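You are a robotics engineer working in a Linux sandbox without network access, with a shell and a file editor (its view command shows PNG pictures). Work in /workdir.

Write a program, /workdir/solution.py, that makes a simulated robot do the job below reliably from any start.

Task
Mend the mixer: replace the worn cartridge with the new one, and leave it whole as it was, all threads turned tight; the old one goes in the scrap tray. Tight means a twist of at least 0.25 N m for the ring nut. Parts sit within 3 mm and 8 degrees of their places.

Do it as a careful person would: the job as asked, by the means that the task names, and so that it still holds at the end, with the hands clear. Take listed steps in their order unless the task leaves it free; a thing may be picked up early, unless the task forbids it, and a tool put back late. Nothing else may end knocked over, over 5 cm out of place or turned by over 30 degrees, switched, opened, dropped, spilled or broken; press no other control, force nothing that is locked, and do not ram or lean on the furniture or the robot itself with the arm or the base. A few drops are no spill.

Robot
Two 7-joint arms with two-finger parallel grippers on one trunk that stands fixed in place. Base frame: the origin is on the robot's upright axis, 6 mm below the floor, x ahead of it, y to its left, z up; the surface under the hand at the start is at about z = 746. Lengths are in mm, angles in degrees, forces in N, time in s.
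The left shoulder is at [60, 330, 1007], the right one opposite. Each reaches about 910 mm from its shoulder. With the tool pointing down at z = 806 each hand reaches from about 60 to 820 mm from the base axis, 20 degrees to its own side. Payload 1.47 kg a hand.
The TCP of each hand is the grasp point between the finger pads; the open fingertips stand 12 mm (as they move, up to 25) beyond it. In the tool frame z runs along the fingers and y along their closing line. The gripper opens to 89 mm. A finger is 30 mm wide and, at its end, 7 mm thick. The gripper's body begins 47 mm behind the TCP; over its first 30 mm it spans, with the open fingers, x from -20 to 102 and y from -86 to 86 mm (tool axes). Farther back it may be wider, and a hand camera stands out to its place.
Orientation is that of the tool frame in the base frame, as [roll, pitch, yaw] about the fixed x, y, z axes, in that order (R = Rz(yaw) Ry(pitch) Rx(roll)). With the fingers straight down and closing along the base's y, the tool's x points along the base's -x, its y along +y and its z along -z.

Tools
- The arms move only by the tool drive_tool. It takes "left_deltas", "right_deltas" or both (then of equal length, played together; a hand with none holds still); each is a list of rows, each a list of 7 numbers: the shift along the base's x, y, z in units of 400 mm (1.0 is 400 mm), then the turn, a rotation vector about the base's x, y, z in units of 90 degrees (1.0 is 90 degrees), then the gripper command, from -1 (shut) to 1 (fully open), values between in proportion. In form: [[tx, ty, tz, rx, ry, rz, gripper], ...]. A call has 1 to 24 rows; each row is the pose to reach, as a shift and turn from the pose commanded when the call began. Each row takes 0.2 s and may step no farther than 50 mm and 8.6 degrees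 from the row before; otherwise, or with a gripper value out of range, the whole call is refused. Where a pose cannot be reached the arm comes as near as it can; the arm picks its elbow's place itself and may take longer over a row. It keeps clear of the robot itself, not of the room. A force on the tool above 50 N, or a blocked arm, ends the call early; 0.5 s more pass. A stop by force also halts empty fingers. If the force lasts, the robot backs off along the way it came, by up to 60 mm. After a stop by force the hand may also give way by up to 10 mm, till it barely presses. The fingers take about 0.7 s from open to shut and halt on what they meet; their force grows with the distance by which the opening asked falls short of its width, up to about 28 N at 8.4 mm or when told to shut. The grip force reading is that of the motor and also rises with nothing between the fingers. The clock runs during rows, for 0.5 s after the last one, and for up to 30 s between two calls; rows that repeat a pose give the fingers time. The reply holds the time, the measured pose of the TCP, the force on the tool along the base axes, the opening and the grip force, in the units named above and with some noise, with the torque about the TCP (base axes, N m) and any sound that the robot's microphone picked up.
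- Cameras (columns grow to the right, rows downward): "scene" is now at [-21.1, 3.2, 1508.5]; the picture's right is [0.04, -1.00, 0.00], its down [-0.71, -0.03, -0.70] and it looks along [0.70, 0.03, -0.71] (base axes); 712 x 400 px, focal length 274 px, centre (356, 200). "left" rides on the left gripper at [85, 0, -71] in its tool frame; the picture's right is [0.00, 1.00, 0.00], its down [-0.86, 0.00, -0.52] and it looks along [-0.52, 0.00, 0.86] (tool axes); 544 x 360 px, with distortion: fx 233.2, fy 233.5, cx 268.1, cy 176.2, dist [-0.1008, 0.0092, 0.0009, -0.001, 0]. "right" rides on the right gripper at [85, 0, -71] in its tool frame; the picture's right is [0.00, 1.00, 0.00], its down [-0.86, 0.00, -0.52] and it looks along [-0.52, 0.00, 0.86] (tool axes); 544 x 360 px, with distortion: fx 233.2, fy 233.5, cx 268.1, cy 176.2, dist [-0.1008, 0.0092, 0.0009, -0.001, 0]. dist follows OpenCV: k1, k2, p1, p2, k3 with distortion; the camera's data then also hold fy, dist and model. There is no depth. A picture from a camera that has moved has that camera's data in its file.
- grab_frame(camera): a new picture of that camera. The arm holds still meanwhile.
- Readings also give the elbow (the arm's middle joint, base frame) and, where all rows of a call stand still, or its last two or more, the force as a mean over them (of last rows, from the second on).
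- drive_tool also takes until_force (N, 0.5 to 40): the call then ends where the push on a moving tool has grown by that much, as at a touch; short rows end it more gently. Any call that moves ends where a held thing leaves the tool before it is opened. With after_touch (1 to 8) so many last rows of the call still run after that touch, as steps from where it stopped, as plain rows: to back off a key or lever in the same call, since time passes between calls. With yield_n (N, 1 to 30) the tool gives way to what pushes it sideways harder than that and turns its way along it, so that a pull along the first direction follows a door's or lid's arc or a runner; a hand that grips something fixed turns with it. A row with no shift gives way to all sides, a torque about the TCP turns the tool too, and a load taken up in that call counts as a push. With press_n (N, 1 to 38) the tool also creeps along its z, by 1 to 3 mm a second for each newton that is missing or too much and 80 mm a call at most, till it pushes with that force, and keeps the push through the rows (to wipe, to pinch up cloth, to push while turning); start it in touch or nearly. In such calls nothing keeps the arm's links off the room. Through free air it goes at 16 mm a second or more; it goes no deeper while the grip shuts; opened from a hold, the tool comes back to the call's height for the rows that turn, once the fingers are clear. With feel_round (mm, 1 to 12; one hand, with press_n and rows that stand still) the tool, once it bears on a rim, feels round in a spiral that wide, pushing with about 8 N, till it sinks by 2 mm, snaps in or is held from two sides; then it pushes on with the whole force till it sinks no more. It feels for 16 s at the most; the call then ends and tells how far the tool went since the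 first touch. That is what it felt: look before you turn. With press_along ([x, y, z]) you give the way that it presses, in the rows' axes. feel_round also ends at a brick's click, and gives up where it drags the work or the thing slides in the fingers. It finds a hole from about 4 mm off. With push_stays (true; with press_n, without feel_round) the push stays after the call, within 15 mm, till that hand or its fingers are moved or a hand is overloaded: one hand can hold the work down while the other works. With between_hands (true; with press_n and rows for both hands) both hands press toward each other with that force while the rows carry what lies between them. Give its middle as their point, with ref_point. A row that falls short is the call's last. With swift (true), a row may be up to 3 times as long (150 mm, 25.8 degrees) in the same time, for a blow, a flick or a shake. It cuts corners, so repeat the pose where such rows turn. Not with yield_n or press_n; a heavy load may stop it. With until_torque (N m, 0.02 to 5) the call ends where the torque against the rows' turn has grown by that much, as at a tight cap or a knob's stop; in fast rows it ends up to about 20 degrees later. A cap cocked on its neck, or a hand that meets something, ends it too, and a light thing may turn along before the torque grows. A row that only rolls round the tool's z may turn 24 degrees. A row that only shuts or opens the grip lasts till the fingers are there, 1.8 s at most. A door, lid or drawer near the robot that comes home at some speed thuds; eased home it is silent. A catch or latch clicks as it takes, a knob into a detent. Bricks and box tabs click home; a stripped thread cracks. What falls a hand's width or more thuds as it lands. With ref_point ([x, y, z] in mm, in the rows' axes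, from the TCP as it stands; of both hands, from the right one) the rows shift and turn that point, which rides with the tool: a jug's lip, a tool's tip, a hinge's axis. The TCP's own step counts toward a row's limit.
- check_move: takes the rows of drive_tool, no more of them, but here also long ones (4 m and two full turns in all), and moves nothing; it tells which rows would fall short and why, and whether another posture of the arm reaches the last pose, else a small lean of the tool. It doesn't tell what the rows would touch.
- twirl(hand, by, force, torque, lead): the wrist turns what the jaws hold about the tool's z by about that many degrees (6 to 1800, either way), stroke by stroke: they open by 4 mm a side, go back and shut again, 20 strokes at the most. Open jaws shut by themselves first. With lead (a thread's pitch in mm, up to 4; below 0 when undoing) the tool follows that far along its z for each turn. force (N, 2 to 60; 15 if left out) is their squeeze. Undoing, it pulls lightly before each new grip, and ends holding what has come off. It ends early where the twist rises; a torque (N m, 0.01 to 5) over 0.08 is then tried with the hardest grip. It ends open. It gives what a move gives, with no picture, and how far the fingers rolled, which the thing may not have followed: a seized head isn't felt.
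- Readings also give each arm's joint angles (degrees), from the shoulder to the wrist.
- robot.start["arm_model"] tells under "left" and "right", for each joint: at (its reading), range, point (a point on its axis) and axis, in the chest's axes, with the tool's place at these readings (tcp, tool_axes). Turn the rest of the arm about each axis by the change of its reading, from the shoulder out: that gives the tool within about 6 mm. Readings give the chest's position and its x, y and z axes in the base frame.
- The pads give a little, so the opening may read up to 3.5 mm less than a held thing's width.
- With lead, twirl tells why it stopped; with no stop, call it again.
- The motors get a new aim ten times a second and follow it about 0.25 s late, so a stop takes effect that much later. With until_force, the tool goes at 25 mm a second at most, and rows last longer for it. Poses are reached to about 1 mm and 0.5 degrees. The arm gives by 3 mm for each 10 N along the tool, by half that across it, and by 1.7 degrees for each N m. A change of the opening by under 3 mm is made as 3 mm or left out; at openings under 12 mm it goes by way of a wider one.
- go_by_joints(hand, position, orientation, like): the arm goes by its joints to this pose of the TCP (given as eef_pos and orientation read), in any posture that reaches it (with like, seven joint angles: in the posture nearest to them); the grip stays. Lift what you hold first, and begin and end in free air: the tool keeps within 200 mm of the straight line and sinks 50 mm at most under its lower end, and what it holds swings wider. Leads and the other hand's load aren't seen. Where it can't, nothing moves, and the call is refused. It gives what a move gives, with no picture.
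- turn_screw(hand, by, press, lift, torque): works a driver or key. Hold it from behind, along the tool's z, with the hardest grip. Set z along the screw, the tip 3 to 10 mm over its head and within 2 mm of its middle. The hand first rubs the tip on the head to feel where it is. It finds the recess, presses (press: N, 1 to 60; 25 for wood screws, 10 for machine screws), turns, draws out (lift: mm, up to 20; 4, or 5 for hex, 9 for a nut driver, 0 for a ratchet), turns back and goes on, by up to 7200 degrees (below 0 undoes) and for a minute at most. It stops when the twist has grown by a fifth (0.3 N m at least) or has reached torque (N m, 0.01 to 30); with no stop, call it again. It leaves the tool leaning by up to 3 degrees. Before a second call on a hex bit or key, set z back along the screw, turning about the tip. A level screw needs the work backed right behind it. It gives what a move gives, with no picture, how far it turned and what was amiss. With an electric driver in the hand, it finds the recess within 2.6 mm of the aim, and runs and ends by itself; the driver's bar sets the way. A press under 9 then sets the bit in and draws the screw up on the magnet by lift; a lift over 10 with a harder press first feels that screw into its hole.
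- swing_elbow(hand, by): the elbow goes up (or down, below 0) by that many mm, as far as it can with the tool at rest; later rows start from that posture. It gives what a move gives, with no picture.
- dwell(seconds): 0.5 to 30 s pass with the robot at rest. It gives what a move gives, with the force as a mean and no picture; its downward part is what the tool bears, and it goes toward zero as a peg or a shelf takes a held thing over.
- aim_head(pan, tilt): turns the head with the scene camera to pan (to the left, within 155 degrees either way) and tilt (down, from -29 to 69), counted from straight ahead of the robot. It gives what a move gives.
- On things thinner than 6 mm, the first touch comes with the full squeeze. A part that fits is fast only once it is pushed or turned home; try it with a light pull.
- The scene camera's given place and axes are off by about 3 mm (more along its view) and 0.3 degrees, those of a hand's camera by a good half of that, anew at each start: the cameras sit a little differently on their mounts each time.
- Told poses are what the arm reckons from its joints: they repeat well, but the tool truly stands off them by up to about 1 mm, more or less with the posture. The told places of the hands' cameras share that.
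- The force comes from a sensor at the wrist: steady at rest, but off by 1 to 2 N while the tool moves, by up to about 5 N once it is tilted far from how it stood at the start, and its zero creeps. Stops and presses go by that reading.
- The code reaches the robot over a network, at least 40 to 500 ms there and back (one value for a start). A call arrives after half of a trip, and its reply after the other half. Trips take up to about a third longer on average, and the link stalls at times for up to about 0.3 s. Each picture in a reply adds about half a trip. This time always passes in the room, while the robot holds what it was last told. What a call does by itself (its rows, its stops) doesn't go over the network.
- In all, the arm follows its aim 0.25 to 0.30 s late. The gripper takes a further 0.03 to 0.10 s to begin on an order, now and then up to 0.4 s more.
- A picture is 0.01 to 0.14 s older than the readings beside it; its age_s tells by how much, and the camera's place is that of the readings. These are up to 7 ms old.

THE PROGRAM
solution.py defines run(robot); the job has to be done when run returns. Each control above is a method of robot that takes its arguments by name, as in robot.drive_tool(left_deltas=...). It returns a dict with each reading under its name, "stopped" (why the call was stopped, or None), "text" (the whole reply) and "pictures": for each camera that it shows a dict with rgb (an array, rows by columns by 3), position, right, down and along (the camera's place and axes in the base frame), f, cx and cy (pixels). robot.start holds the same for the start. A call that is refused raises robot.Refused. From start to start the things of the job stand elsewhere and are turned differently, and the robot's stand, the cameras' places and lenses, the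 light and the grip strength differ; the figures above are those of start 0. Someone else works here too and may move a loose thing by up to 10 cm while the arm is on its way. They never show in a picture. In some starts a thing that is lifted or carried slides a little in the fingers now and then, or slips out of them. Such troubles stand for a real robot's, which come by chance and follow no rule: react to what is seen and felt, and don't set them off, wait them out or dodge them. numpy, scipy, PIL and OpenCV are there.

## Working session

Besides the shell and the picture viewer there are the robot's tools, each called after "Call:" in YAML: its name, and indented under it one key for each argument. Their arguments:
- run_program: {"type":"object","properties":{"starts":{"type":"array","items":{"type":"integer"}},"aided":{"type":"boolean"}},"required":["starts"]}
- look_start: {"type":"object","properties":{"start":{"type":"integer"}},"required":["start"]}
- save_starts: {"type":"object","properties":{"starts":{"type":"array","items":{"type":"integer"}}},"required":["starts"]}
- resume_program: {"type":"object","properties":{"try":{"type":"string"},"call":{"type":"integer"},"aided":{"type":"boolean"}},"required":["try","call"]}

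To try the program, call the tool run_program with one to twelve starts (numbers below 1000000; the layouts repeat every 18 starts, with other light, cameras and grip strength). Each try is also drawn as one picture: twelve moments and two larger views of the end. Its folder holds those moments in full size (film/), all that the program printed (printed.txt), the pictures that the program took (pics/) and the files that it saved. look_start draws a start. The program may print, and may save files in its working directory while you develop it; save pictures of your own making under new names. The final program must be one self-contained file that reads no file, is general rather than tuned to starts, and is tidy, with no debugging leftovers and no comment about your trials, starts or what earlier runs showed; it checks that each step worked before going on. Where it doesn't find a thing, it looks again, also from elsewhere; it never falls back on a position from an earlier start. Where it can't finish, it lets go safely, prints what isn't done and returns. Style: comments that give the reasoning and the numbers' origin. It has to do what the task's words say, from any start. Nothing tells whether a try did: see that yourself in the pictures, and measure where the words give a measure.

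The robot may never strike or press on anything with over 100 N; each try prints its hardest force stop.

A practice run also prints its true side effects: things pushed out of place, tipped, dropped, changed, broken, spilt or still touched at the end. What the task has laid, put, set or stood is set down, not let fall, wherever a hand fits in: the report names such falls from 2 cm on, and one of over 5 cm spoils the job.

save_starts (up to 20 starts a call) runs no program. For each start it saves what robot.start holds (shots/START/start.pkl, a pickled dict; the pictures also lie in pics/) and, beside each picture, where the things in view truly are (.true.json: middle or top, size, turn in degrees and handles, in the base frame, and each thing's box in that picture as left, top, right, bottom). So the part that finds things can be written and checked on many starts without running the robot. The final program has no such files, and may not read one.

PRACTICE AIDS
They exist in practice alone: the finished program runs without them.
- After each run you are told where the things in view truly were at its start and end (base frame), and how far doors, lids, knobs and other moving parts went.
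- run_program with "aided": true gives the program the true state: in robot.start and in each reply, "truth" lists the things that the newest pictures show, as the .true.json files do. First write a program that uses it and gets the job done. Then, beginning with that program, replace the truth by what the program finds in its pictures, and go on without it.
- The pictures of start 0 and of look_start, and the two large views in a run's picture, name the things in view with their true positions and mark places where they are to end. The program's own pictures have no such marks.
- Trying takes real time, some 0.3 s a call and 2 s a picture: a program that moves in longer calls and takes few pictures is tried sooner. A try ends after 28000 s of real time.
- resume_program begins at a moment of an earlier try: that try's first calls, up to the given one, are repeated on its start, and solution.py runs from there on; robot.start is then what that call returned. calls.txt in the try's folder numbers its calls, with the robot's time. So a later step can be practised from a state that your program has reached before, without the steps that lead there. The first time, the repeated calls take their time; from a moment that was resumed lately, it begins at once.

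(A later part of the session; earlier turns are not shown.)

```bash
        self.regard(part, view)
        if in_tray and not self.tray_stays(view):
            return False
        hand.settle(raised(target @ part.grip, rise), 1.5)
        touched = hand.sink(rise, 10)
        if in_tray and not self.tray_stays(hand.look()):
            return False
        pose = hand.pose @ inv(part.grip)
        if not touched or pose[2, 3] > target[2, 3] + 6:                   # something else is there
            self.table.known[self.table.index(moved(pose, part.shape.points))] = in_tray
            return False
        part.pose, hand.load = frame(at(place_of(pose), target[2, 3]), target[:3, :3]), None
        hand.open_to(part.width + 18)
        hand.go(raised(hand.pose, 30))
        if not self.check(part, hand.look()):
            self.find(part)
        return not in_tray or apart(part.pose, self.tray.pose) < 35

    def tray_stays(self, view):
        before = self.tray.pose
        if not self.check(self.tray, view):
            self.find(self.tray)
        return apart(self.tray.pose, before) < 12

    # ---- at the tap

    def reach_round(self, part, hand, grip):
        """Brings the open fingers round a part on the tap. False if they meet something."""
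        hand.opening = part.width + 18
        top = max(moved(thing.pose, thing.shape.points)[:, 2].max() for thing in self.tap_things())
        rise = top + 8 - part.pose[2, 3] - part.band
        self.travel(hand, raised(part.pose @ grip, rise))
        hand.settle(raised(part.pose @ grip, rise), 1.0)
        if hand.sink(rise - 2):
            return False
        hand.settle(part.pose @ grip)
        return True

    def take_off(self, part, hand, grip):
        if not (self.reach_round(part, hand, grip) and self.grasp(part, hand)):
            self.find(part)
            return False
        if part.fixing == 'thread' and part.pose[2, 3] < part.home[2, 3] + part.laid:
            self.unscrew(part, hand)
        elif not hand.strain(1, 36, lambda gone, load: gone > 4 and load < 2):
            raise Trouble(f'the {part.name} does not come off')
        hand.go(hand.within_reach(raised(hand.pose, (self.hover(part) @ part.grip)[2, 3] - hand.pose[2, 3])), step=7)
        return True

    def unscrew(self, nut, hand):
        hand.load = None                                                   # the fingers open between strokes
        for _ in range(4):
            hand.twirl(by=-1440, force=30, lead=-PITCH)
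            if 'come off' in hand.told:
                hand.opening, hand.load = 0.0, nut
                return
        raise Trouble('the ring nut does not come off')

    def put_on(self, part, hand):
        """Slides the part on, feeling round for the opening if it bears on a rim, and makes it fast."""
        def gap():
            return (hand.pose @ inv(part.grip))[2, 3] - part.home[2, 3]

        hover = self.hover(part)
        for _ in range(3):
            self.travel(hand, hand.within_reach(hover @ part.grip))
            self.regard(part, hand.look())
            if hand.spare_reach(hover @ part.grip) < 6:
                return False
            hand.settle(hover @ part.grip)
            hand.idle_force, hand.told = hand.force, ''
            hand.sink(gap() - part.laid, part.laid + 4)
            if gap() > part.laid:
                hand.drive([hand.pose] * 4, press_n=6, feel_round=3, press_along=[0, 0, -1])
                hand.sink(gap() - part.laid, part.laid + 4)
            if gap() < part.laid and (part.fixing != 'lug' or self.push_in(part, hand, gap)):
                break
            hand.strain(1, 25, lambda gone, load: gone > 4 and load < 2)
        else:
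            return False
        part.pose, hand.load = raised(part.home, max(gap(), 0)), None
        hand.open_to(part.width + 14)
        if part.fixing == 'thread':
            self.tighten(part, hand)
        if part.fixing == 'snap':
            self.press_home(part, hand)
        part.pose = part.home
        hand.look()
        return True

    def push_in(self, cartridge, hand, gap):
        """Pushes against the seal's drag. If the lug stands on the collar (12 mm short), twists it into its slot."""
        hand.strain(-1, 15, lambda gone, load: False)
        for twist in (7, -14, 24, -34):
            if gap() < 6:
                break
            end = turn(twist * UP, place_of(cartridge.home)) @ hand.pose
            hand.drive([turn(share * twist * UP, place_of(cartridge.home)) @ hand.pose for share in np.linspace(0, 1, 24)],
                       press_n=9, press_along=[0, 0, -1])
        return gap() < 2.5

    def tighten(self, nut, hand):
        """0.38 N m lies well over the 0.25 asked for and under the 0.45 at which the pads slip on the nut."""
        hand.settle(raised(nut.pose, -1.5) @ nut.grip_from(heading_of(inv(nut.pose) @ hand.pose), 0))
        for torque in (0.38, 0.38, 0.33, 0.29):
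            hand.twirl(by=1440, force=20, lead=PITCH, torque=torque)
            if 'torque asked for' in hand.told:
                hand.opening = hand.width
                return
        raise Trouble('the ring nut does not come tight')

    def press_home(self, part, hand):
        """The pads would slide on its wall at 22 N, so the fingertips press on its top till it snaps."""
        hand.go(hand.within_reach(raised(hand.pose, part.tall + 6)))
        hand.open_to(part.pressed_at)
        tool = tool_pose(place_of(part.pose), heading_of(hand.pose), 3)
        hand.settle(raised(tool, part.tall + 5) @ frame(-tip_reach(part.pressed_at) * UP), 0.8)
        hand.idle_force = hand.force
        hand.sink(0, 15)
        if not hand.strain(-1, 38, lambda gone, load: 'snap' in hand.told):
            raise Trouble(f'the {part.name} does not snap on')

    def withdraw(self):
        """Sets down what is still held and takes both hands away."""
        for hand in self.hands:
            with contextlib.suppress(Trouble, Lost, self.robot.Refused):
                if hand.load:
                    self.set_down(hand.load, hand, self.detour(hand.load).target)
            with contextlib.suppress(Trouble, self.robot.Refused):
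                hand.load = None
                hand.open_to(max(hand.opening, hand.width + 15))
                self.travel(hand, hand.rest)


def run(robot):
    job = Job(robot)
    try:
        job.mend()
    except (Trouble, robot.Refused) as trouble:
        print(f'Stopped: {trouble}. Not done: {"; ".join(job.todo)}.')
    job.withdraw()
EOF
python3 - <<'EOF'
s=open('src/00_geometry.py').read()
s=s.replace("import math\nfrom functools import cached_property","import collections\nimport contextlib\nimport itertools\nimport math\nfrom functools import cache, cached_property")
open('src/00_geometry.py','w').write(s)
s=open('src/30_things.py').read()
s=s.replace('''TAP = dict(
    profile=[(0, 3.7), (26, 3.7), (25.6, 40), (24.7, 85), (24.7, 102), (23.8, 107), (21, 111), (20, 114.5), (20, 131),
             (17.4, 138.3), (6.6, 138.3), (6.6, 138.4), (0, 138.4)],
    blocks=[(-53.1, 53.1, 67.3, 0, 3.7, 0), (24, 114, 12.3, 43, 50.2, 11), (19, 76.7, 9.2, 130.5, 133.5, 7.6)])
''','''TAP = dict(
    profile=[(0, 3.7), (26, 3.7), (25.6, 40), (24.7, 79.3), (19, 79.3), (19, 95), (0, 95)],
    blocks=[(-53.1, 53.1, 67.3, 0, 3.7, 0), (24, 114, 12.3, 43, 50.2, 11)])
WHOLE_TAP = dict(
    profile=TAP['profile'][:4] + [(24.7, 102), (23.8, 107), (21, 111), (20, 114.5), (20, 131), (17.4, 138.3), (6.6, 138.3),
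                                  (6.6, 138.4), (0, 138.4)],
    blocks=TAP['blocks'] + [(19, 76.7, 9.2, 130.5, 133.5, 7.6)])
''')
s=s.replace('''        return [turn(heading * UP) for heading in self.headings]
''','''        heading = 0 if self.pose is None else heading_of(self.pose)
        return [turn((heading + more) * UP) for more in self.headings]

    def guesses(self, view, places):
        """Poses that it may have, judged by one picture."""
        return [pose for pose, match in [self.search(view, places, self.rests())] if match > 0.3]

    def play(self, pose):
        """More ways in which a guess may be off."""
        return []
''')
s=s.replace("def search(self, view, places, rests=None):","def search(self, view, places, rests):").replace("for rest in rests or self.rests():","for rest in rests:")
a=s.index("class Part(Thing)"); b=s.index("class Table:")
s=s[:a]+'''class Part(Thing):
    """A part of the tap. seat: its foot's height in the tap; width: across the wall that is gripped; band: how far over
    its foot the pads begin; laid: how far over its seat it may stop when it has slid on freely; lean: how far the tool
    may lean on it at the tap; sides: where the camera may be; pressed_at: the opening at which the tips fit its top."""

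    def __init__(self, name, form, hues, circle, scale, fixing, seat, width, band, laid, lean,
                 headings=(0,), sides=range(0, 360, 10), pressed_at=0):
        super().__init__(name, form, hues, circle, headings, scale)
        self.seat, self.width, self.band, self.laid = np.multiply([seat, width, band, laid], scale)
        self.fixing, self.lean, self.sides, self.pressed_at = fixing, lean, sides, pressed_at
        self.radius, self.tall = self.shape.profile.max(0)[0], self.shape.points[:, 2].max()
        self.home = self.grip = None

    def faces(self):
        """Resting on its foot, on its side and on its top."""
        return [np.eye(4), frame((self.band, 0, self.radius)) @ turn(-90 * Y), raised(turn(180 * X), self.tall)]

    def guesses(self, view, places):
        """It may have fallen on another face, or back on the tap."""
        upright, lying, upturned = self.faces()
        finds = [self.search(view, places, [turn(heading * UP) @ lying for heading in range(0, 360, 12)]),
                 self.search(view, places, [rest @ upturned for rest in self.rests()])]
        if self.pose is not None and apart(self.pose, self.home) < 80:
            finds.append(self.search(view, place_of(self.home) + np.outer(np.arange(45), UP), self.rests()))
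        return super().guesses(view, places) + [pose for pose, match in finds if match > 0.3]

    def play(self, pose):
        return [slide(3 * UP), swing(3 * X, place_of(pose)), swing(3 * Y, place_of(pose))]

    def grip_from(self, side, lean):
        """The tool's pose on the part. The more it leans, the nearer the pads' lowest corner comes to the axis."""
        tool, sign = tool_pose((0, 0, 0), 0, lean), math.copysign(1, lean)
        corner = moved(tool, (-15 * sign, 0, tip_reach(self.width)))
        out = sign * np.interp(abs(lean), (5, 30, 65, 90), (-15, -7, 2, 12))
        return turn(side * UP) @ frame((out, 0, self.band) - corner) @ tool

    def grips(self, from_tap, to_tap):
        """The grips allowed, each with a cost. The steep ones stand a fallen part up."""
        leans = [0, 5, -5, 10, -10, 15, -15, 20, -20, 28, -28, 36, 62, 90]
        if from_tap or to_tap:
            leans = [lean for lean in leans if abs(lean) <= (0 if from_tap and self.fixing == 'thread' else self.lean)]
        grips = [(0, self.grip_from(side, lean)) for side in self.sides for lean in leans]
        if tilt_of(self.pose) > 135 and not to_tap:
            grips = [(cost, self.faces()[2] @ grip) for cost, grip in grips]
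        return grips


class Cartridge(Part):
    def __init__(self, name, hues, scale):
        super().__init__(name, CARTRIDGE, hues, (12, 30), scale, 'lug', 59.2, 22.9, 38.3, 33.5, 20, range(0, 90, 15))

    def fit(self, pose, views, more=(), reaches=(4, 3, 2, 2, 1.5)):
        """The square stem matches at each quarter turn; the lug tells which is right."""
        pose, _ = super().fit(pose, views, more, reaches)
        pose = max((pose @ turn(quarter * UP) for quarter in (0, 90, 180, 270)),
                   key=lambda turned: sum(self.shape.scores(turned, view, np.zeros((1, 3)))[0] for view in views))
        return super().fit(pose, views, more, (2, 1.5))

    def grips(self, from_tap, to_tap):
        """On its way into the tap the camera has to see the lug."""
        grips = [(0.2 * abs(heading_of(grip)) * to_tap, grip) for _, grip in super().grips(from_tap, to_tap)]
        return [(cost, grip) for cost, grip in grips if cost < 13]


def make_parts(scale):
    beside_handle = [side + more for side in (0, 180) for more in (-20, -10, 0, 10, 20)]
    return (Part('lever', LEVER, CHROME, (12, 22), scale, 'snap', 114.5, 40.0, 2.5, 5, 15, range(0, 360, 5), beside_handle),
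            Part('dome', DOME, CHROME, (18, 31), scale, 'snap', 79.3, 49.3, 2.5, 5, 15, pressed_at=22),
            Part('stop ring', RING, RED, (14, 6), scale, 'none', 99.3, 31.2, 1.0, 3, 5),
            Part('ring nut', NUT, BRASS, (17, 13), scale, 'thread', 85.0, 44.0, 1.8, 7.5, 10),
            Cartridge('worn cartridge', BROWN, scale), Cartridge('new cartridge', BLUE, scale))


'''+s[b:]
open('src/30_things.py','w').write(s)
EOF
cat > dev/hooks.py <<'EOF'


# ================= dev hooks (logging only)
import json, time, functools, traceback
np.set_printoptions(suppress=True, precision=1, linewidth=200)
_LOG, _TRUTH, _S = [], {}, dict(t=0, n=0, stack=[], job=None, pic=0)
_F = open('log.txt', 'w')
_NAMES = {'lever': 'tap lever', 'dome': 'dome cover', 'stop ring': 'hot stop ring'}
def log(*a):
    print('%4.0f c%3d p%2d' % (_S['t'], _S['n'], len(_LOG) - 1), ' ' * len(_S['stack']), *a, file=_F, flush=True)
def _ps(P):
    return 'None' if P is None else '%s h%.1f t%.1f' % (place_of(P), heading_of(P), tilt_of(P))
def _err(thing, P):
    t = _TRUTH.get(_NAMES.get(thing.name, thing.name))
    if not t or P is None: return ''
    pts = thing.shape.points; c = moved(P, (pts.min(0) + pts.max(0)) / 2 + (0.7 * UP if thing.name == 'lever' else 0))
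    return 'ERR %s yaw %.1f truetilt %s' % (c - t['centre'], wrap(heading_of(P) - t['yaw'] + 90), t.get('tilt'))
def _wrap(cls, name, after=None):
    f = getattr(cls, name)
    @functools.wraps(f)
    def g(self, *a, **k):
        _S['stack'].append(name + ''.join(' ' + x.name for x in a if isinstance(x, Thing))); t0 = time.process_time()
        if isinstance(self, Bench): _S['job'] = self
        try:
            r = f(self, *a, **k)
        except Exception as e:
            log(_S['stack'].pop(), 'RAISED', repr(e)); raise
        dt = time.process_time() - t0
        tag = _S['stack'].pop()
        log(tag, after(self, r, *a, **k) if after else r, '(%.0fs cpu)' % dt if dt > 4 else '')
        return r
    setattr(cls, name, g)
_note, _look = Hand.note, Hand.look
def _n(self, reply):
    _S['t'] = reply['t']; _S['n'] += 1 if 'arm_model' not in reply else 0
    extra = [l for l in reply['text'].split('\n') if l and not l.startswith(('left_', 'right_', 'chest', 'head', 't:'))]
    extra = [l for l in extra if 'as much as was asked' not in l]
    if extra and _S['n']: log('  said:', ' | '.join(extra)[:170])
    _note(self, reply)
    if self.joints[3] < 27: log('  ELBOW', self.joints, self.spare_reach(self.pose).round(1))
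Hand.note = _n
class _Spy:
    def __init__(self, robot): self.robot = robot
    def __getattr__(self, k): return getattr(self.robot, k)
    def grab_frame(self, **k):
        r = self.robot.grab_frame(**k); _S['n'] += 1; _S['truth'] = r.pop('truth', [])
        _TRUTH.clear(); _TRUTH.update({t['name']: t for t in _S['truth']})
        return r
def _l(self):
    v = _look(self); j = _S['job']
    _LOG.append(dict(tag='/'.join(_S['stack'][2:] or _S['stack']), side=self.side, place=place_of(self.pose).tolist(), axes=self.pose[:3, :3].tolist(), width=self.width, truth=_S['truth'], call=_S['n'],
                     load=self.load and self.load.name, grip=self.load and self.load.grip.tolist(), level=j.table.level, scale=_S.get('scale'),
                     poses={t.name: t.pose.tolist() for t in j.table.things if t.pose is not None}))
    return v
Hand.look = _l
def _mv(self, r, part, *a, **k):
    if not r: return None
    g = r.grip
    return '%s cost %.0f side %.0f lean %.0f -> %s' % (r.hand.side, r.cost, heading_of(g), math.degrees(math.atan2(g[2, 0], -g[2, 2])), _ps(r.target))
def _tap(self, r, *a):
    _S['scale'] = r
    return '%s %s true %s' % (r, self.tap and _ps(self.tap.pose), _TRUTH.get('dome cover', {}).get('centre'))
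def _gap(self):
    return ' gap %.1f' % ((self.pose @ inv(self.load.grip))[2, 3] - (self.load.home[2, 3] if apart(self.pose, self.load.home) < 30 else _S['job'].table.level)) if self.load else ''
_reg = Job.regard
def _r(self, part, view):
    _S['old'] = part.grip
    return _reg(self, part, view)
Job.regard = _r
_wrap(Bench, 'survey', lambda *a: ''); _wrap(Bench, 'measure_tap', _tap)
for _k in ('spot', 'find', 'check'): _wrap(Bench, _k, lambda s, r, t, *a: '%s m%.2f %s %s' % (r, _S.get('match', 0), _ps(t.pose), _err(t, t.pose)))
_tf = Thing.fit
def _f(self, *a, **k):
    r = _tf(self, *a, **k); _S['fits'] = (_S.get('fits', []) + [r])[-60:]
    return r
Thing.fit = _f
def _setp(self, p):
    self._p = p
    for q, m in _S.get('fits', []):
        if q is p: _S['match'] = m
Thing.pose = property(lambda self: self._p, _setp)
_wrap(Job, 'plan', _mv)
_wrap(Job, 'regard', lambda s, r, p, v: '%s d%s rot%s %s' % (r, place_of(inv(p.grip)) - place_of(inv(_S['old'])), rotvec_of(inv(p.grip) @ _S['old']), _err(p, v.tool @ inv(p.grip))))
_wrap(Job, 'grasp', lambda s, r, p, h: '%s dw %.1f' % (r, h.width - p.width))
for _k in 'bring advance pick_up set_down take_off unscrew put_on push_in tighten press_home seated'.split():
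    if hasattr(Job, _k): _wrap(Job, _k)
_wrap(Hand, 'sink', lambda s, r, *a: '%s%s' % (r, _gap(s)))
_st = Hand.strain
def _s(self, way, limit, done):
    _S['tr'] = []
    def d(g, l):
        _S['tr'].append((g, l, norm((self.force - self.idle_force)[:2]))); return done(g, l)
    return _st(self, way, limit, d)
Hand.strain = _s
_wrap(Hand, 'strain', lambda s, r, w, *a: '%+d %s n%d gone %.1f peak %.1f side %.1f%s' % (w, r, len(_S['tr']), _S['tr'][-1][0], *np.max(_S['tr'], 0)[1:], _gap(s)))
_run = run
def run(robot):
    try:
        _run(_Spy(robot))
    except Exception:
        log(traceback.format_exc()); raise
    finally:
        log('END cpu %.0f' % time.process_time())
        json.dump(_LOG, open('log.json', 'w'))
EOF
cat > dev/build.sh <<'EOF'
cd /workdir
if [ "$1" = final ]; then cat src/*.py > solution.py; else cat src/*.py dev/hooks.py $@ > solution.py; fi
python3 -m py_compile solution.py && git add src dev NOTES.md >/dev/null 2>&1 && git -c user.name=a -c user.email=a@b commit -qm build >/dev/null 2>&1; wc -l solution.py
EOF
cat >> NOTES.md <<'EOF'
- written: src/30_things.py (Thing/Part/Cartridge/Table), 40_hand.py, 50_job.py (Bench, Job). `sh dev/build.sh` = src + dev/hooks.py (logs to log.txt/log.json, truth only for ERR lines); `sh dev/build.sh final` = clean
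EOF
sh dev/build.sh
```

```text
1232 solution.py
```

Call:
run_program:
  starts: [144]
  aided: true

```text
start 144: the program crashed; ended at 34 s after 16 calls; force stops 0; side effects: none; picture: runs/025_start144/film.png
truly, at the start (base frame, mm): new cartridge middle [689.0, -25.0, 781.0], turned 138.0 degrees; dome cover middle [703.0, 111.0, 842.0], turned -91.0 degrees; tap lever middle [673.0, 112.0, 874.0], turned -91.0 degrees; scrap top [674.0, -177.0, 749.0], turned -114.0 degrees
truly, at the end (base frame, mm): new cartridge middle [689.0, -25.0, 781.0], turned 138.0 degrees; dome cover middle [703.0, 111.0, 842.0], turned -91.0 degrees; tap lever middle [673.0, 112.0, 874.0], turned -91.0 degrees; scrap top [674.0, -177.0, 749.0], turned -114.0 degrees; leaflet middle [911.0, 134.0, 871.0], turned -89.0 degrees; scrap tray middle [674.0, -177.0, 759.0], turned -114.0 degrees
Traceback (most recent call last):
  File "solution.py", line 1227, in run
    _run(_Spy(robot))
    ~~~~^^^^^^^^^^^^^
  File "solution.py", line 1125, in run
    job.mend()
    ~~~~~~~~^^
  File "solution.py", line 809, in mend
    scale, views = self.survey()
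                   ~~~~~~~~~~~^^
  File "solution.py", line 1153, in g
    r = f(self, *a, **k)
  File "solution.py", line 729, in survey
    scale = self.measure_tap(views)
  File "solution.py", line 1153, in g
    r = f(self, *a, **k)
  File "solution.py", line 743, in measure_tap
    pose, _ = whole.search(view, self.table.top())
              ~~~~~~~~~~~~^^^^^^^^^^^^^^^^^^^^^^^^
TypeError: Thing.search() missing 1 required positional argument: 'rests'
```

```bash
cd /workdir && ls && git log --oneline | head -5 && cat src/00_geometry.py src/20_view.py
```

```text
__pycache__
data
dev
old
pics
runs
shots
solution.py
src
start0
"""Replaces the worn cartridge of a mixer tap.

Lever, dome, stop ring and ring nut come off and are parked on the table, the worn cartridge goes into the scrap
tray, the new one into the tap, and the four parts go back. Every thing is found by laying its outline over the hand
cameras' pictures: on the table before it is gripped, and again in the fingers before it is put anywhere.
Lengths are in mm, angles in degrees, forces in N; poses are 4 x 4 matrices.
"""
import collections
import contextlib
import itertools
import math
from functools import cache, cached_property

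import cv2
import numpy as np
from numpy.linalg import inv, norm
from scipy.linalg import expm
from scipy.spatial.transform import Rotation

X, Y, UP = np.eye(3)


class Trouble(Exception):
    """A step failed and the program knows no way on."""


class Lost(Exception):
    """The carried part has left the fingers."""


# ------------------------------------------------------------------------------------------------ geometry

def wrap(angle):
    return (angle + 180.0) % 360.0 - 180.0


def bearing(vector):
    return math.degrees(math.atan2(vector[1], vector[0]))


def at(xy, z):
    return np.array([xy[0], xy[1], z], float)


def frame(place=(0, 0, 0), axes=np.eye(3)):
    pose = np.eye(4)
    pose[:3, :3], pose[:3, 3] = axes, place
    return pose


def turn(rotvec, about=(0, 0, 0)):
    axes = Rotation.from_rotvec(rotvec, degrees=True).as_matrix()
    return frame(about - axes @ about, axes)


def rotvec_of(pose):
    return Rotation.from_matrix(pose[:3, :3]).as_rotvec(degrees=True)


def place_of(pose):
    return pose[:3, 3].copy()


def heading_of(pose):
    return bearing(pose[:3, 0])


def tilt_of(pose):
    return math.degrees(math.acos(np.clip(pose[2, 2], -1, 1)))


def raised(pose, by):
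    return frame(by * UP) @ pose


def moved(pose, points):
    return np.asarray(points, float) @ pose[:3, :3].T + pose[:3, 3]


def apart(a, b):
    """Level distance between two poses."""
    return norm(a[:2, 3] - b[:2, 3])


def standing(place, heading=0.0):
    return frame(place) @ turn(heading * UP)


def tool_pose(place, heading, lean=0.0):
    """Fingers down with the camera's side toward `heading`; `lean` tips the camera's side up."""
    return standing(place, heading) @ turn(-lean * Y) @ turn(180 * X)


# The ways in which a fit may change a pose, each scaled to how far off the pose is likely to be.

def slide(by):
    return frame(by) - np.eye(4)


def swing(rotvec, about):
    cross = np.cross(np.eye(3), np.radians(rotvec))
    return frame(-cross @ about, np.eye(3) + cross) - np.eye(4)


def grow(share, about):
    return frame(-share * about, (1 + share) * np.eye(3)) - np.eye(4)


# ------------------------------------------------------------------------------------------------ pictures

def tip_reach(opening):
    """How far the fingertips stand beyond the TCP: they swing on 55 mm links (12 mm open, 25 at most)."""
    return math.sqrt(55.0 ** 2 - ((opening - 18.0) / 2) ** 2) - 30.1


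def camera_pose(picture):
    return frame(picture['position'], np.column_stack([picture[axis] for axis in ('right', 'down', 'along')]))


class View:
    """A hand camera's picture, with the tool's pose, the camera's place on the tool and the fingers' opening."""

    def __init__(self, picture, tool, mount, opening):
        self.rgb, self.tool, self.opening = picture['rgb'], tool, opening
        self.camera = tool @ mount
        self.eye = place_of(self.camera)
        self.focal = np.array([picture['f'], picture.get('fy', picture['f'])])
        self.centre = np.array([picture['cx'], picture['cy']])
        self.dist = picture.get('dist', np.zeros(5))
        self.rows, self.columns = self.rgb.shape[:2]

    def project(self, points):
        local = moved(inv(self.camera), points)
        x, y = np.moveaxis(local[..., :2] / np.maximum(local[..., 2:], 1.0), -1, 0)
        k1, k2, p1, p2, k3 = self.dist
        r2 = np.minimum(x * x + y * y, 4.0)
        radial = 1 + r2 * (k1 + r2 * (k2 + r2 * k3)) + 2 * (p1 * y + p2 * x)
        return np.stack([x * radial + p2 * r2, y * radial + p1 * r2], -1) * self.focal + self.centre

    def index(self, pixels):
        """Row and column of the nearest pixel; what falls outside the picture lands on its border."""
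        column, row = np.moveaxis(np.rint(np.clip(pixels, 0, [self.columns - 1, self.rows - 1])).astype(int), -1, 0)
        return row, column

    @cached_property
    def cover(self):
        """0 where the room shows, 1 on the fingers and their links, 2 on the gripper's body and the border."""
        cover = np.zeros((self.rows, self.columns), np.uint8)
        half, tip = self.opening / 2, tip_reach(self.opening)
        for side in (-1, 1):
            corners = [(17, half - 2, tip + 1), (17, half + 10, tip + 1), (-16, half - 2, tip), (-16, half - 2, -70),
                       (16, half + 22, tip - 44), (16, 64 + half / 2, -55), (0, 64 + half / 2, -70)]
            pixels = self.project(moved(self.tool, np.multiply(corners, [1, side, 1])))
            cv2.fillPoly(cover, [np.int32(pixels[[1, 0, 2, 3, 6, 5, 4]])], 1)
        cover[-36:] = cover[:3] = cover[:, :3] = cover[:, -3:] = 2
        return cover

    def shows(self, points):
        """Which points the gripper leaves in sight. The camera sits midway, so no finger hides what is between them."""
        between = np.abs(moved(inv(self.tool), points)[..., 1]) < self.opening / 2 - 0.5
        return self.cover[self.index(self.project(points))] <= between

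    @cached_property
    def hues(self):
        """Log red/green and log blue/green, less the camera's colour cast as the grey gripper body shows it."""
        tones = np.log(cv2.GaussianBlur(self.rgb.astype(np.float32), (0, 0), 1.0) + 4)
        hues = tones[..., ::2] - tones[..., 1:2]
        middle = self.columns // 2
        return hues - np.median(hues[-6:, middle - 60:middle + 60], axis=(0, 1))

    @cached_property
    def slopes(self):
        """The colour gradient's products xx, xy, yy, in units of the picture's grain (most of it is bare table)."""
        smooth = cv2.GaussianBlur(self.rgb.astype(np.float32), (0, 0), 0.8)
        light = cv2.GaussianBlur(smooth, (0, 0), 6) + 25                   # so that edges in the shade count too
        dx, dy = (cv2.Scharr(smooth, cv2.CV_32F, *order) / light for order in ((1, 0), (0, 1)))
        slopes = np.dstack([(dx * dx).sum(2), (dx * dy).sum(2), (dy * dy).sum(2)])
        return slopes / max(np.percentile(slopes[::3, ::3, 0] + slopes[::3, ::3, 2], 40), 0.02)

    @cached_property
    def bare(self):
        """Where the bare table shows: the largest patch that has the commonest hue and no edges."""
        calm = (cv2.GaussianBlur(self.slopes[..., 0] + self.slopes[..., 2], (0, 0), 1.2) < 8) & (self.cover == 0)
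        wood = np.median(self.hues[calm], axis=0)
        alike = norm(cv2.GaussianBlur(self.hues, (0, 0), 1.5) - wood, axis=2) < 0.12 + 0.55 * norm(wood)
        patches = cv2.morphologyEx(np.uint8(calm & alike), cv2.MORPH_OPEN, np.ones((5, 5)))
        labels = cv2.connectedComponents(patches, connectivity=4)[1]
        return labels == 1 + np.argmax(np.bincount(labels.ravel(), minlength=2)[1:])

    def steepness(self, pixels, normals):
        """How strong an edge runs across each normal, for a row of pixels per normal."""
        xx, xy, yy = np.moveaxis(cv2.remap(self.slopes, np.float32(pixels), None, cv2.INTER_CUBIC), -1, 0)
        nx, ny = normals[:, :1], normals[:, 1:]
        across = xx * nx * nx + 2 * xy * nx * ny + yy * ny * ny
        return np.sqrt(np.maximum(across - 2 * (xx + yy - across), 0))

    @cached_property
    def edge_maps(self):
        """For each of 12 directions, near 1 within a pixel or two of a thin edge that runs that way."""
        xx, xy, yy = np.moveaxis(self.slopes, -1, 0)
        angle, size = np.arctan2(2 * xy, xx - yy) / 2, np.sqrt(np.hypot(2 * xy, xx - yy))
        thin = cv2.Canny(np.int16(20 * size * np.cos(angle)), np.int16(20 * size * np.sin(angle)), 40, 70, L2gradient=True)
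        worth = (thin > 0) * np.minimum(size / 6, 1)
        maps = [worth * np.clip(4 * np.cos(2 * (angle - k * math.pi / 12)) - 2.6, 0, 1) for k in range(12)]
        return np.array([cv2.GaussianBlur(cv2.dilate(m, np.ones((3, 3))), (0, 0), 0.8) for m in maps], np.float16)


class Shape:
    """A thing's form about the middle of its foot: a turned profile (radius, height; from the foot outward, up and
    inward again) and blocks along its x (from x, to x, half width, bottom, top, rise toward the far end)."""

    SPACING = 2.5
    RAY = np.cumsum(np.linspace(0.8, 4.5, 45))

    def __init__(self, profile=(), blocks=(), lines=(), scale=1.0):
        self.profile = scale * np.array(profile, float).reshape(-1, 2)
        self.blocks = scale * np.array(blocks, float).reshape(-1, 6)
        lines = list(scale * np.array(lines, float))
        for x0, x1, half, z0, z1, rise in self.blocks:
            corners = np.array([(x, y, z + up) for x, up in ((x0, 0), (x1, rise)) for y in (-half, half) for z in (z0, z1)])
            lines += [corners[[k, k + bit]] for k in range(8) for bit in (1, 2, 4) if not k & bit]
        self.creases = [self.line(*ends) for ends in lines]
        self.bends = []                                                    # gentle ones, which show only as contour
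        for before, corner, after in zip(np.roll(self.profile, 1, 0), self.profile, np.roll(self.profile, -1, 0)):
            if abs(wrap(bearing(after - corner) - bearing(corner - before))) < 40:
                self.bends.append((self.rim(*corner), corner - before, after - corner))
            elif corner[0] > 0:
                self.creases.append(self.rim(*corner))
        self.points = np.vstack(self.creases + [rim for rim, _, _ in self.bends])[:, :3]
        self.section = np.zeros((800, 400), np.uint8)                      # the profile's area, 5 cells to the mm
        if len(self.profile):
            cv2.fillPoly(self.section, [np.int32(np.rint(5 * self.profile + [0, 1]))], 1)
            self.section = cv2.erode(self.section, np.ones((5, 5)))

    def line(self, start, end):
        count = max(1, round(norm(end - start) / self.SPACING))
        shares = (np.arange(count)[:, None] + 0.5) / count
        return np.hstack([start + shares * (end - start), np.tile((end - start) / norm(end - start), (count, 1))])

    def rim(self, radius, height):
        angles = np.linspace(0, 2 * math.pi, 4 * math.ceil(math.pi / 2 * radius / self.SPACING), endpoint=False)
        cos, sin = np.cos(angles), np.sin(angles)
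        return np.column_stack([radius * cos, radius * sin, 0 * cos + height, -sin, cos, 0 * cos])

    def holds(self, points):
        x, y, z = np.moveaxis(points, -1, 0)
        inside = self.section[np.clip(5 * z + 1.5, 0, 799).astype(int), np.clip(5 * np.hypot(x, y) + 0.5, 0, 399).astype(int)] > 0
        for x0, x1, half, z0, z1, rise in self.blocks:
            level = z - rise * (x - x0) / (x1 - x0)
            inside |= np.min([x - x0, x1 - x, half - np.abs(y), level - z0, z1 - level], axis=0) > 0.15
        return inside

    def outline(self, pose, view):
        """The creases and the round walls' contours that the view can see: points and their normals in the picture."""
        eye = moved(inv(pose), view.eye)
        pieces = list(self.creases)
        for rim, *walls in self.bends:
            sight = eye - rim[:, :3]
            outward = (sight[:, :2] * rim[:, :2]).sum(1) / norm(rim[0, :2])
            faces = [dz * outward > dr * sight[:, 2] for dr, dz in walls]
            pieces.append(rim[faces[0] != faces[1]])
        for (r0, z0), (r1, z1) in zip(self.profile, self.profile[1:]):
            cos = (r0 + (r1 - r0) * (eye[2] - z0) / (z1 - z0)) / max(norm(eye[:2]), 1e-6) if z1 > z0 else 2
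            if abs(cos) < 1:
                for angle in math.atan2(eye[1], eye[0]) + math.acos(cos) * np.array([-1, 1]):
                    way = np.array([math.cos(angle), math.sin(angle)])
                    pieces.append(self.line(at(r0 * way, z0), at(r1 * way, z1)))
        points, tangents = np.hsplit(np.vstack(pieces), 2)
        sights = (eye - points) / norm(eye - points, axis=1, keepdims=True)
        seen = ~self.holds(points[:, None] + self.RAY[:, None] * sights[:, None]).any(1) & view.shows(moved(pose, points))
        points, ahead = moved(pose, points[seen]), moved(pose, points[seen] + tangents[seen])
        along = view.project(ahead) - view.project(points)
        return points, along[:, ::-1] * [1, -1] / (norm(along, axis=1, keepdims=True) + 1e-9)

    def scores(self, pose, view, shifts):
        """For each shift of the pose: the outline's points on edges of the picture, less those that miss."""
        points, normals = self.outline(pose, view)
        ways = np.rint(np.arctan2(normals[:, 1], normals[:, 0]) * 12 / math.pi).astype(int) % 12
        hits = view.edge_maps[(ways, *view.index(view.project(points + shifts[:, None])))]
        return hits.sum(1, dtype=float) - 0.3 * len(points)

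    def fit(self, pose, views, freedoms, reaches=(4, 3, 2, 2, 1.5)):
        """Draws the outline onto the nearest edges, looking `reaches` pixels to either side in turn.
        Gives the pose and the share of the outline that has an edge within a pixel."""
        freedoms, amounts, start = np.array(freedoms), np.zeros(len(freedoms)), pose
        for reach in reaches:
            offsets = np.arange(-reach, reach + 0.01, 0.125)
            rates, gaps, weights = [], [], []
            for view in views:
                points, normals = self.outline(pose, view)
                if not len(points):
                    continue
                pixels = view.project(points)
                steep = view.steepness(pixels[:, None] + offsets[:, None] * normals[:, None], normals)
                peaks = (steep[:, 1:-1] >= steep[:, :-2]) & (steep[:, 1:-1] > steep[:, 2:])
                worth = peaks * np.maximum(steep[:, 1:-1] - 1.5, 0)
                best = np.argmax(np.sqrt(worth) * np.exp(-(offsets[1:-1] / reach) ** 2), axis=1)
                gaps.append(offsets[1:-1][best])
                weights.append(np.minimum(worth[np.arange(len(best)), best] / 3, 1))
                nudged = np.array([view.project(points + 0.01 * moved(way, points)) for way in freedoms])
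                rates.append(100 * ((nudged - pixels) * normals).sum(2).T)
            if not rates:
                return pose, 0.0
            rates, gaps, weights = np.vstack(rates), np.hstack(gaps), np.hstack(weights)
            step = np.zeros(len(freedoms))
            for _ in range(5):
                trust = weights / (1 + ((gaps - rates @ step) / (0.3 * reach)) ** 2)
                step = np.linalg.solve(rates.T * trust @ rates + np.eye(len(step)), rates.T @ (trust * gaps) - amounts)
            amounts += step
            pose = expm(np.tensordot(amounts, freedoms, 1)) @ start
        return pose, float((weights * (np.abs(gaps - rates @ step) < 1)).sum() / (len(gaps) + 5))


# The contour of the fully open fingers as their camera sees it, in the tool's axes.
FINGERS = Shape(lines=[np.multiply(ends, [1, side, 1]) for side in (-1, 1) for ends in (
    ((11, 44.4, 10.4), (-11, 44.4, 10.4)), ((-14.1, 44.4, 5), (-14.1, 44.4, -28)),
    ((15, 46.5, 10.5), (15, 51, 10.5)), ((15, 52, 8), (15, 52, -3)))])


def true_mount(view):
    """The camera sits some mm off its told place; the open fingers in its picture show by how much."""
    view.cover = np.zeros_like(view.cover)
    seen, match = FINGERS.fit(view.tool, [view], [slide(6 * axis) for axis in (X, Y, UP)], (12, 9, 6, 4, 3, 2, 2))
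    return inv(seen) @ view.camera if match > 0.7 else None

bash: git: command not found
```

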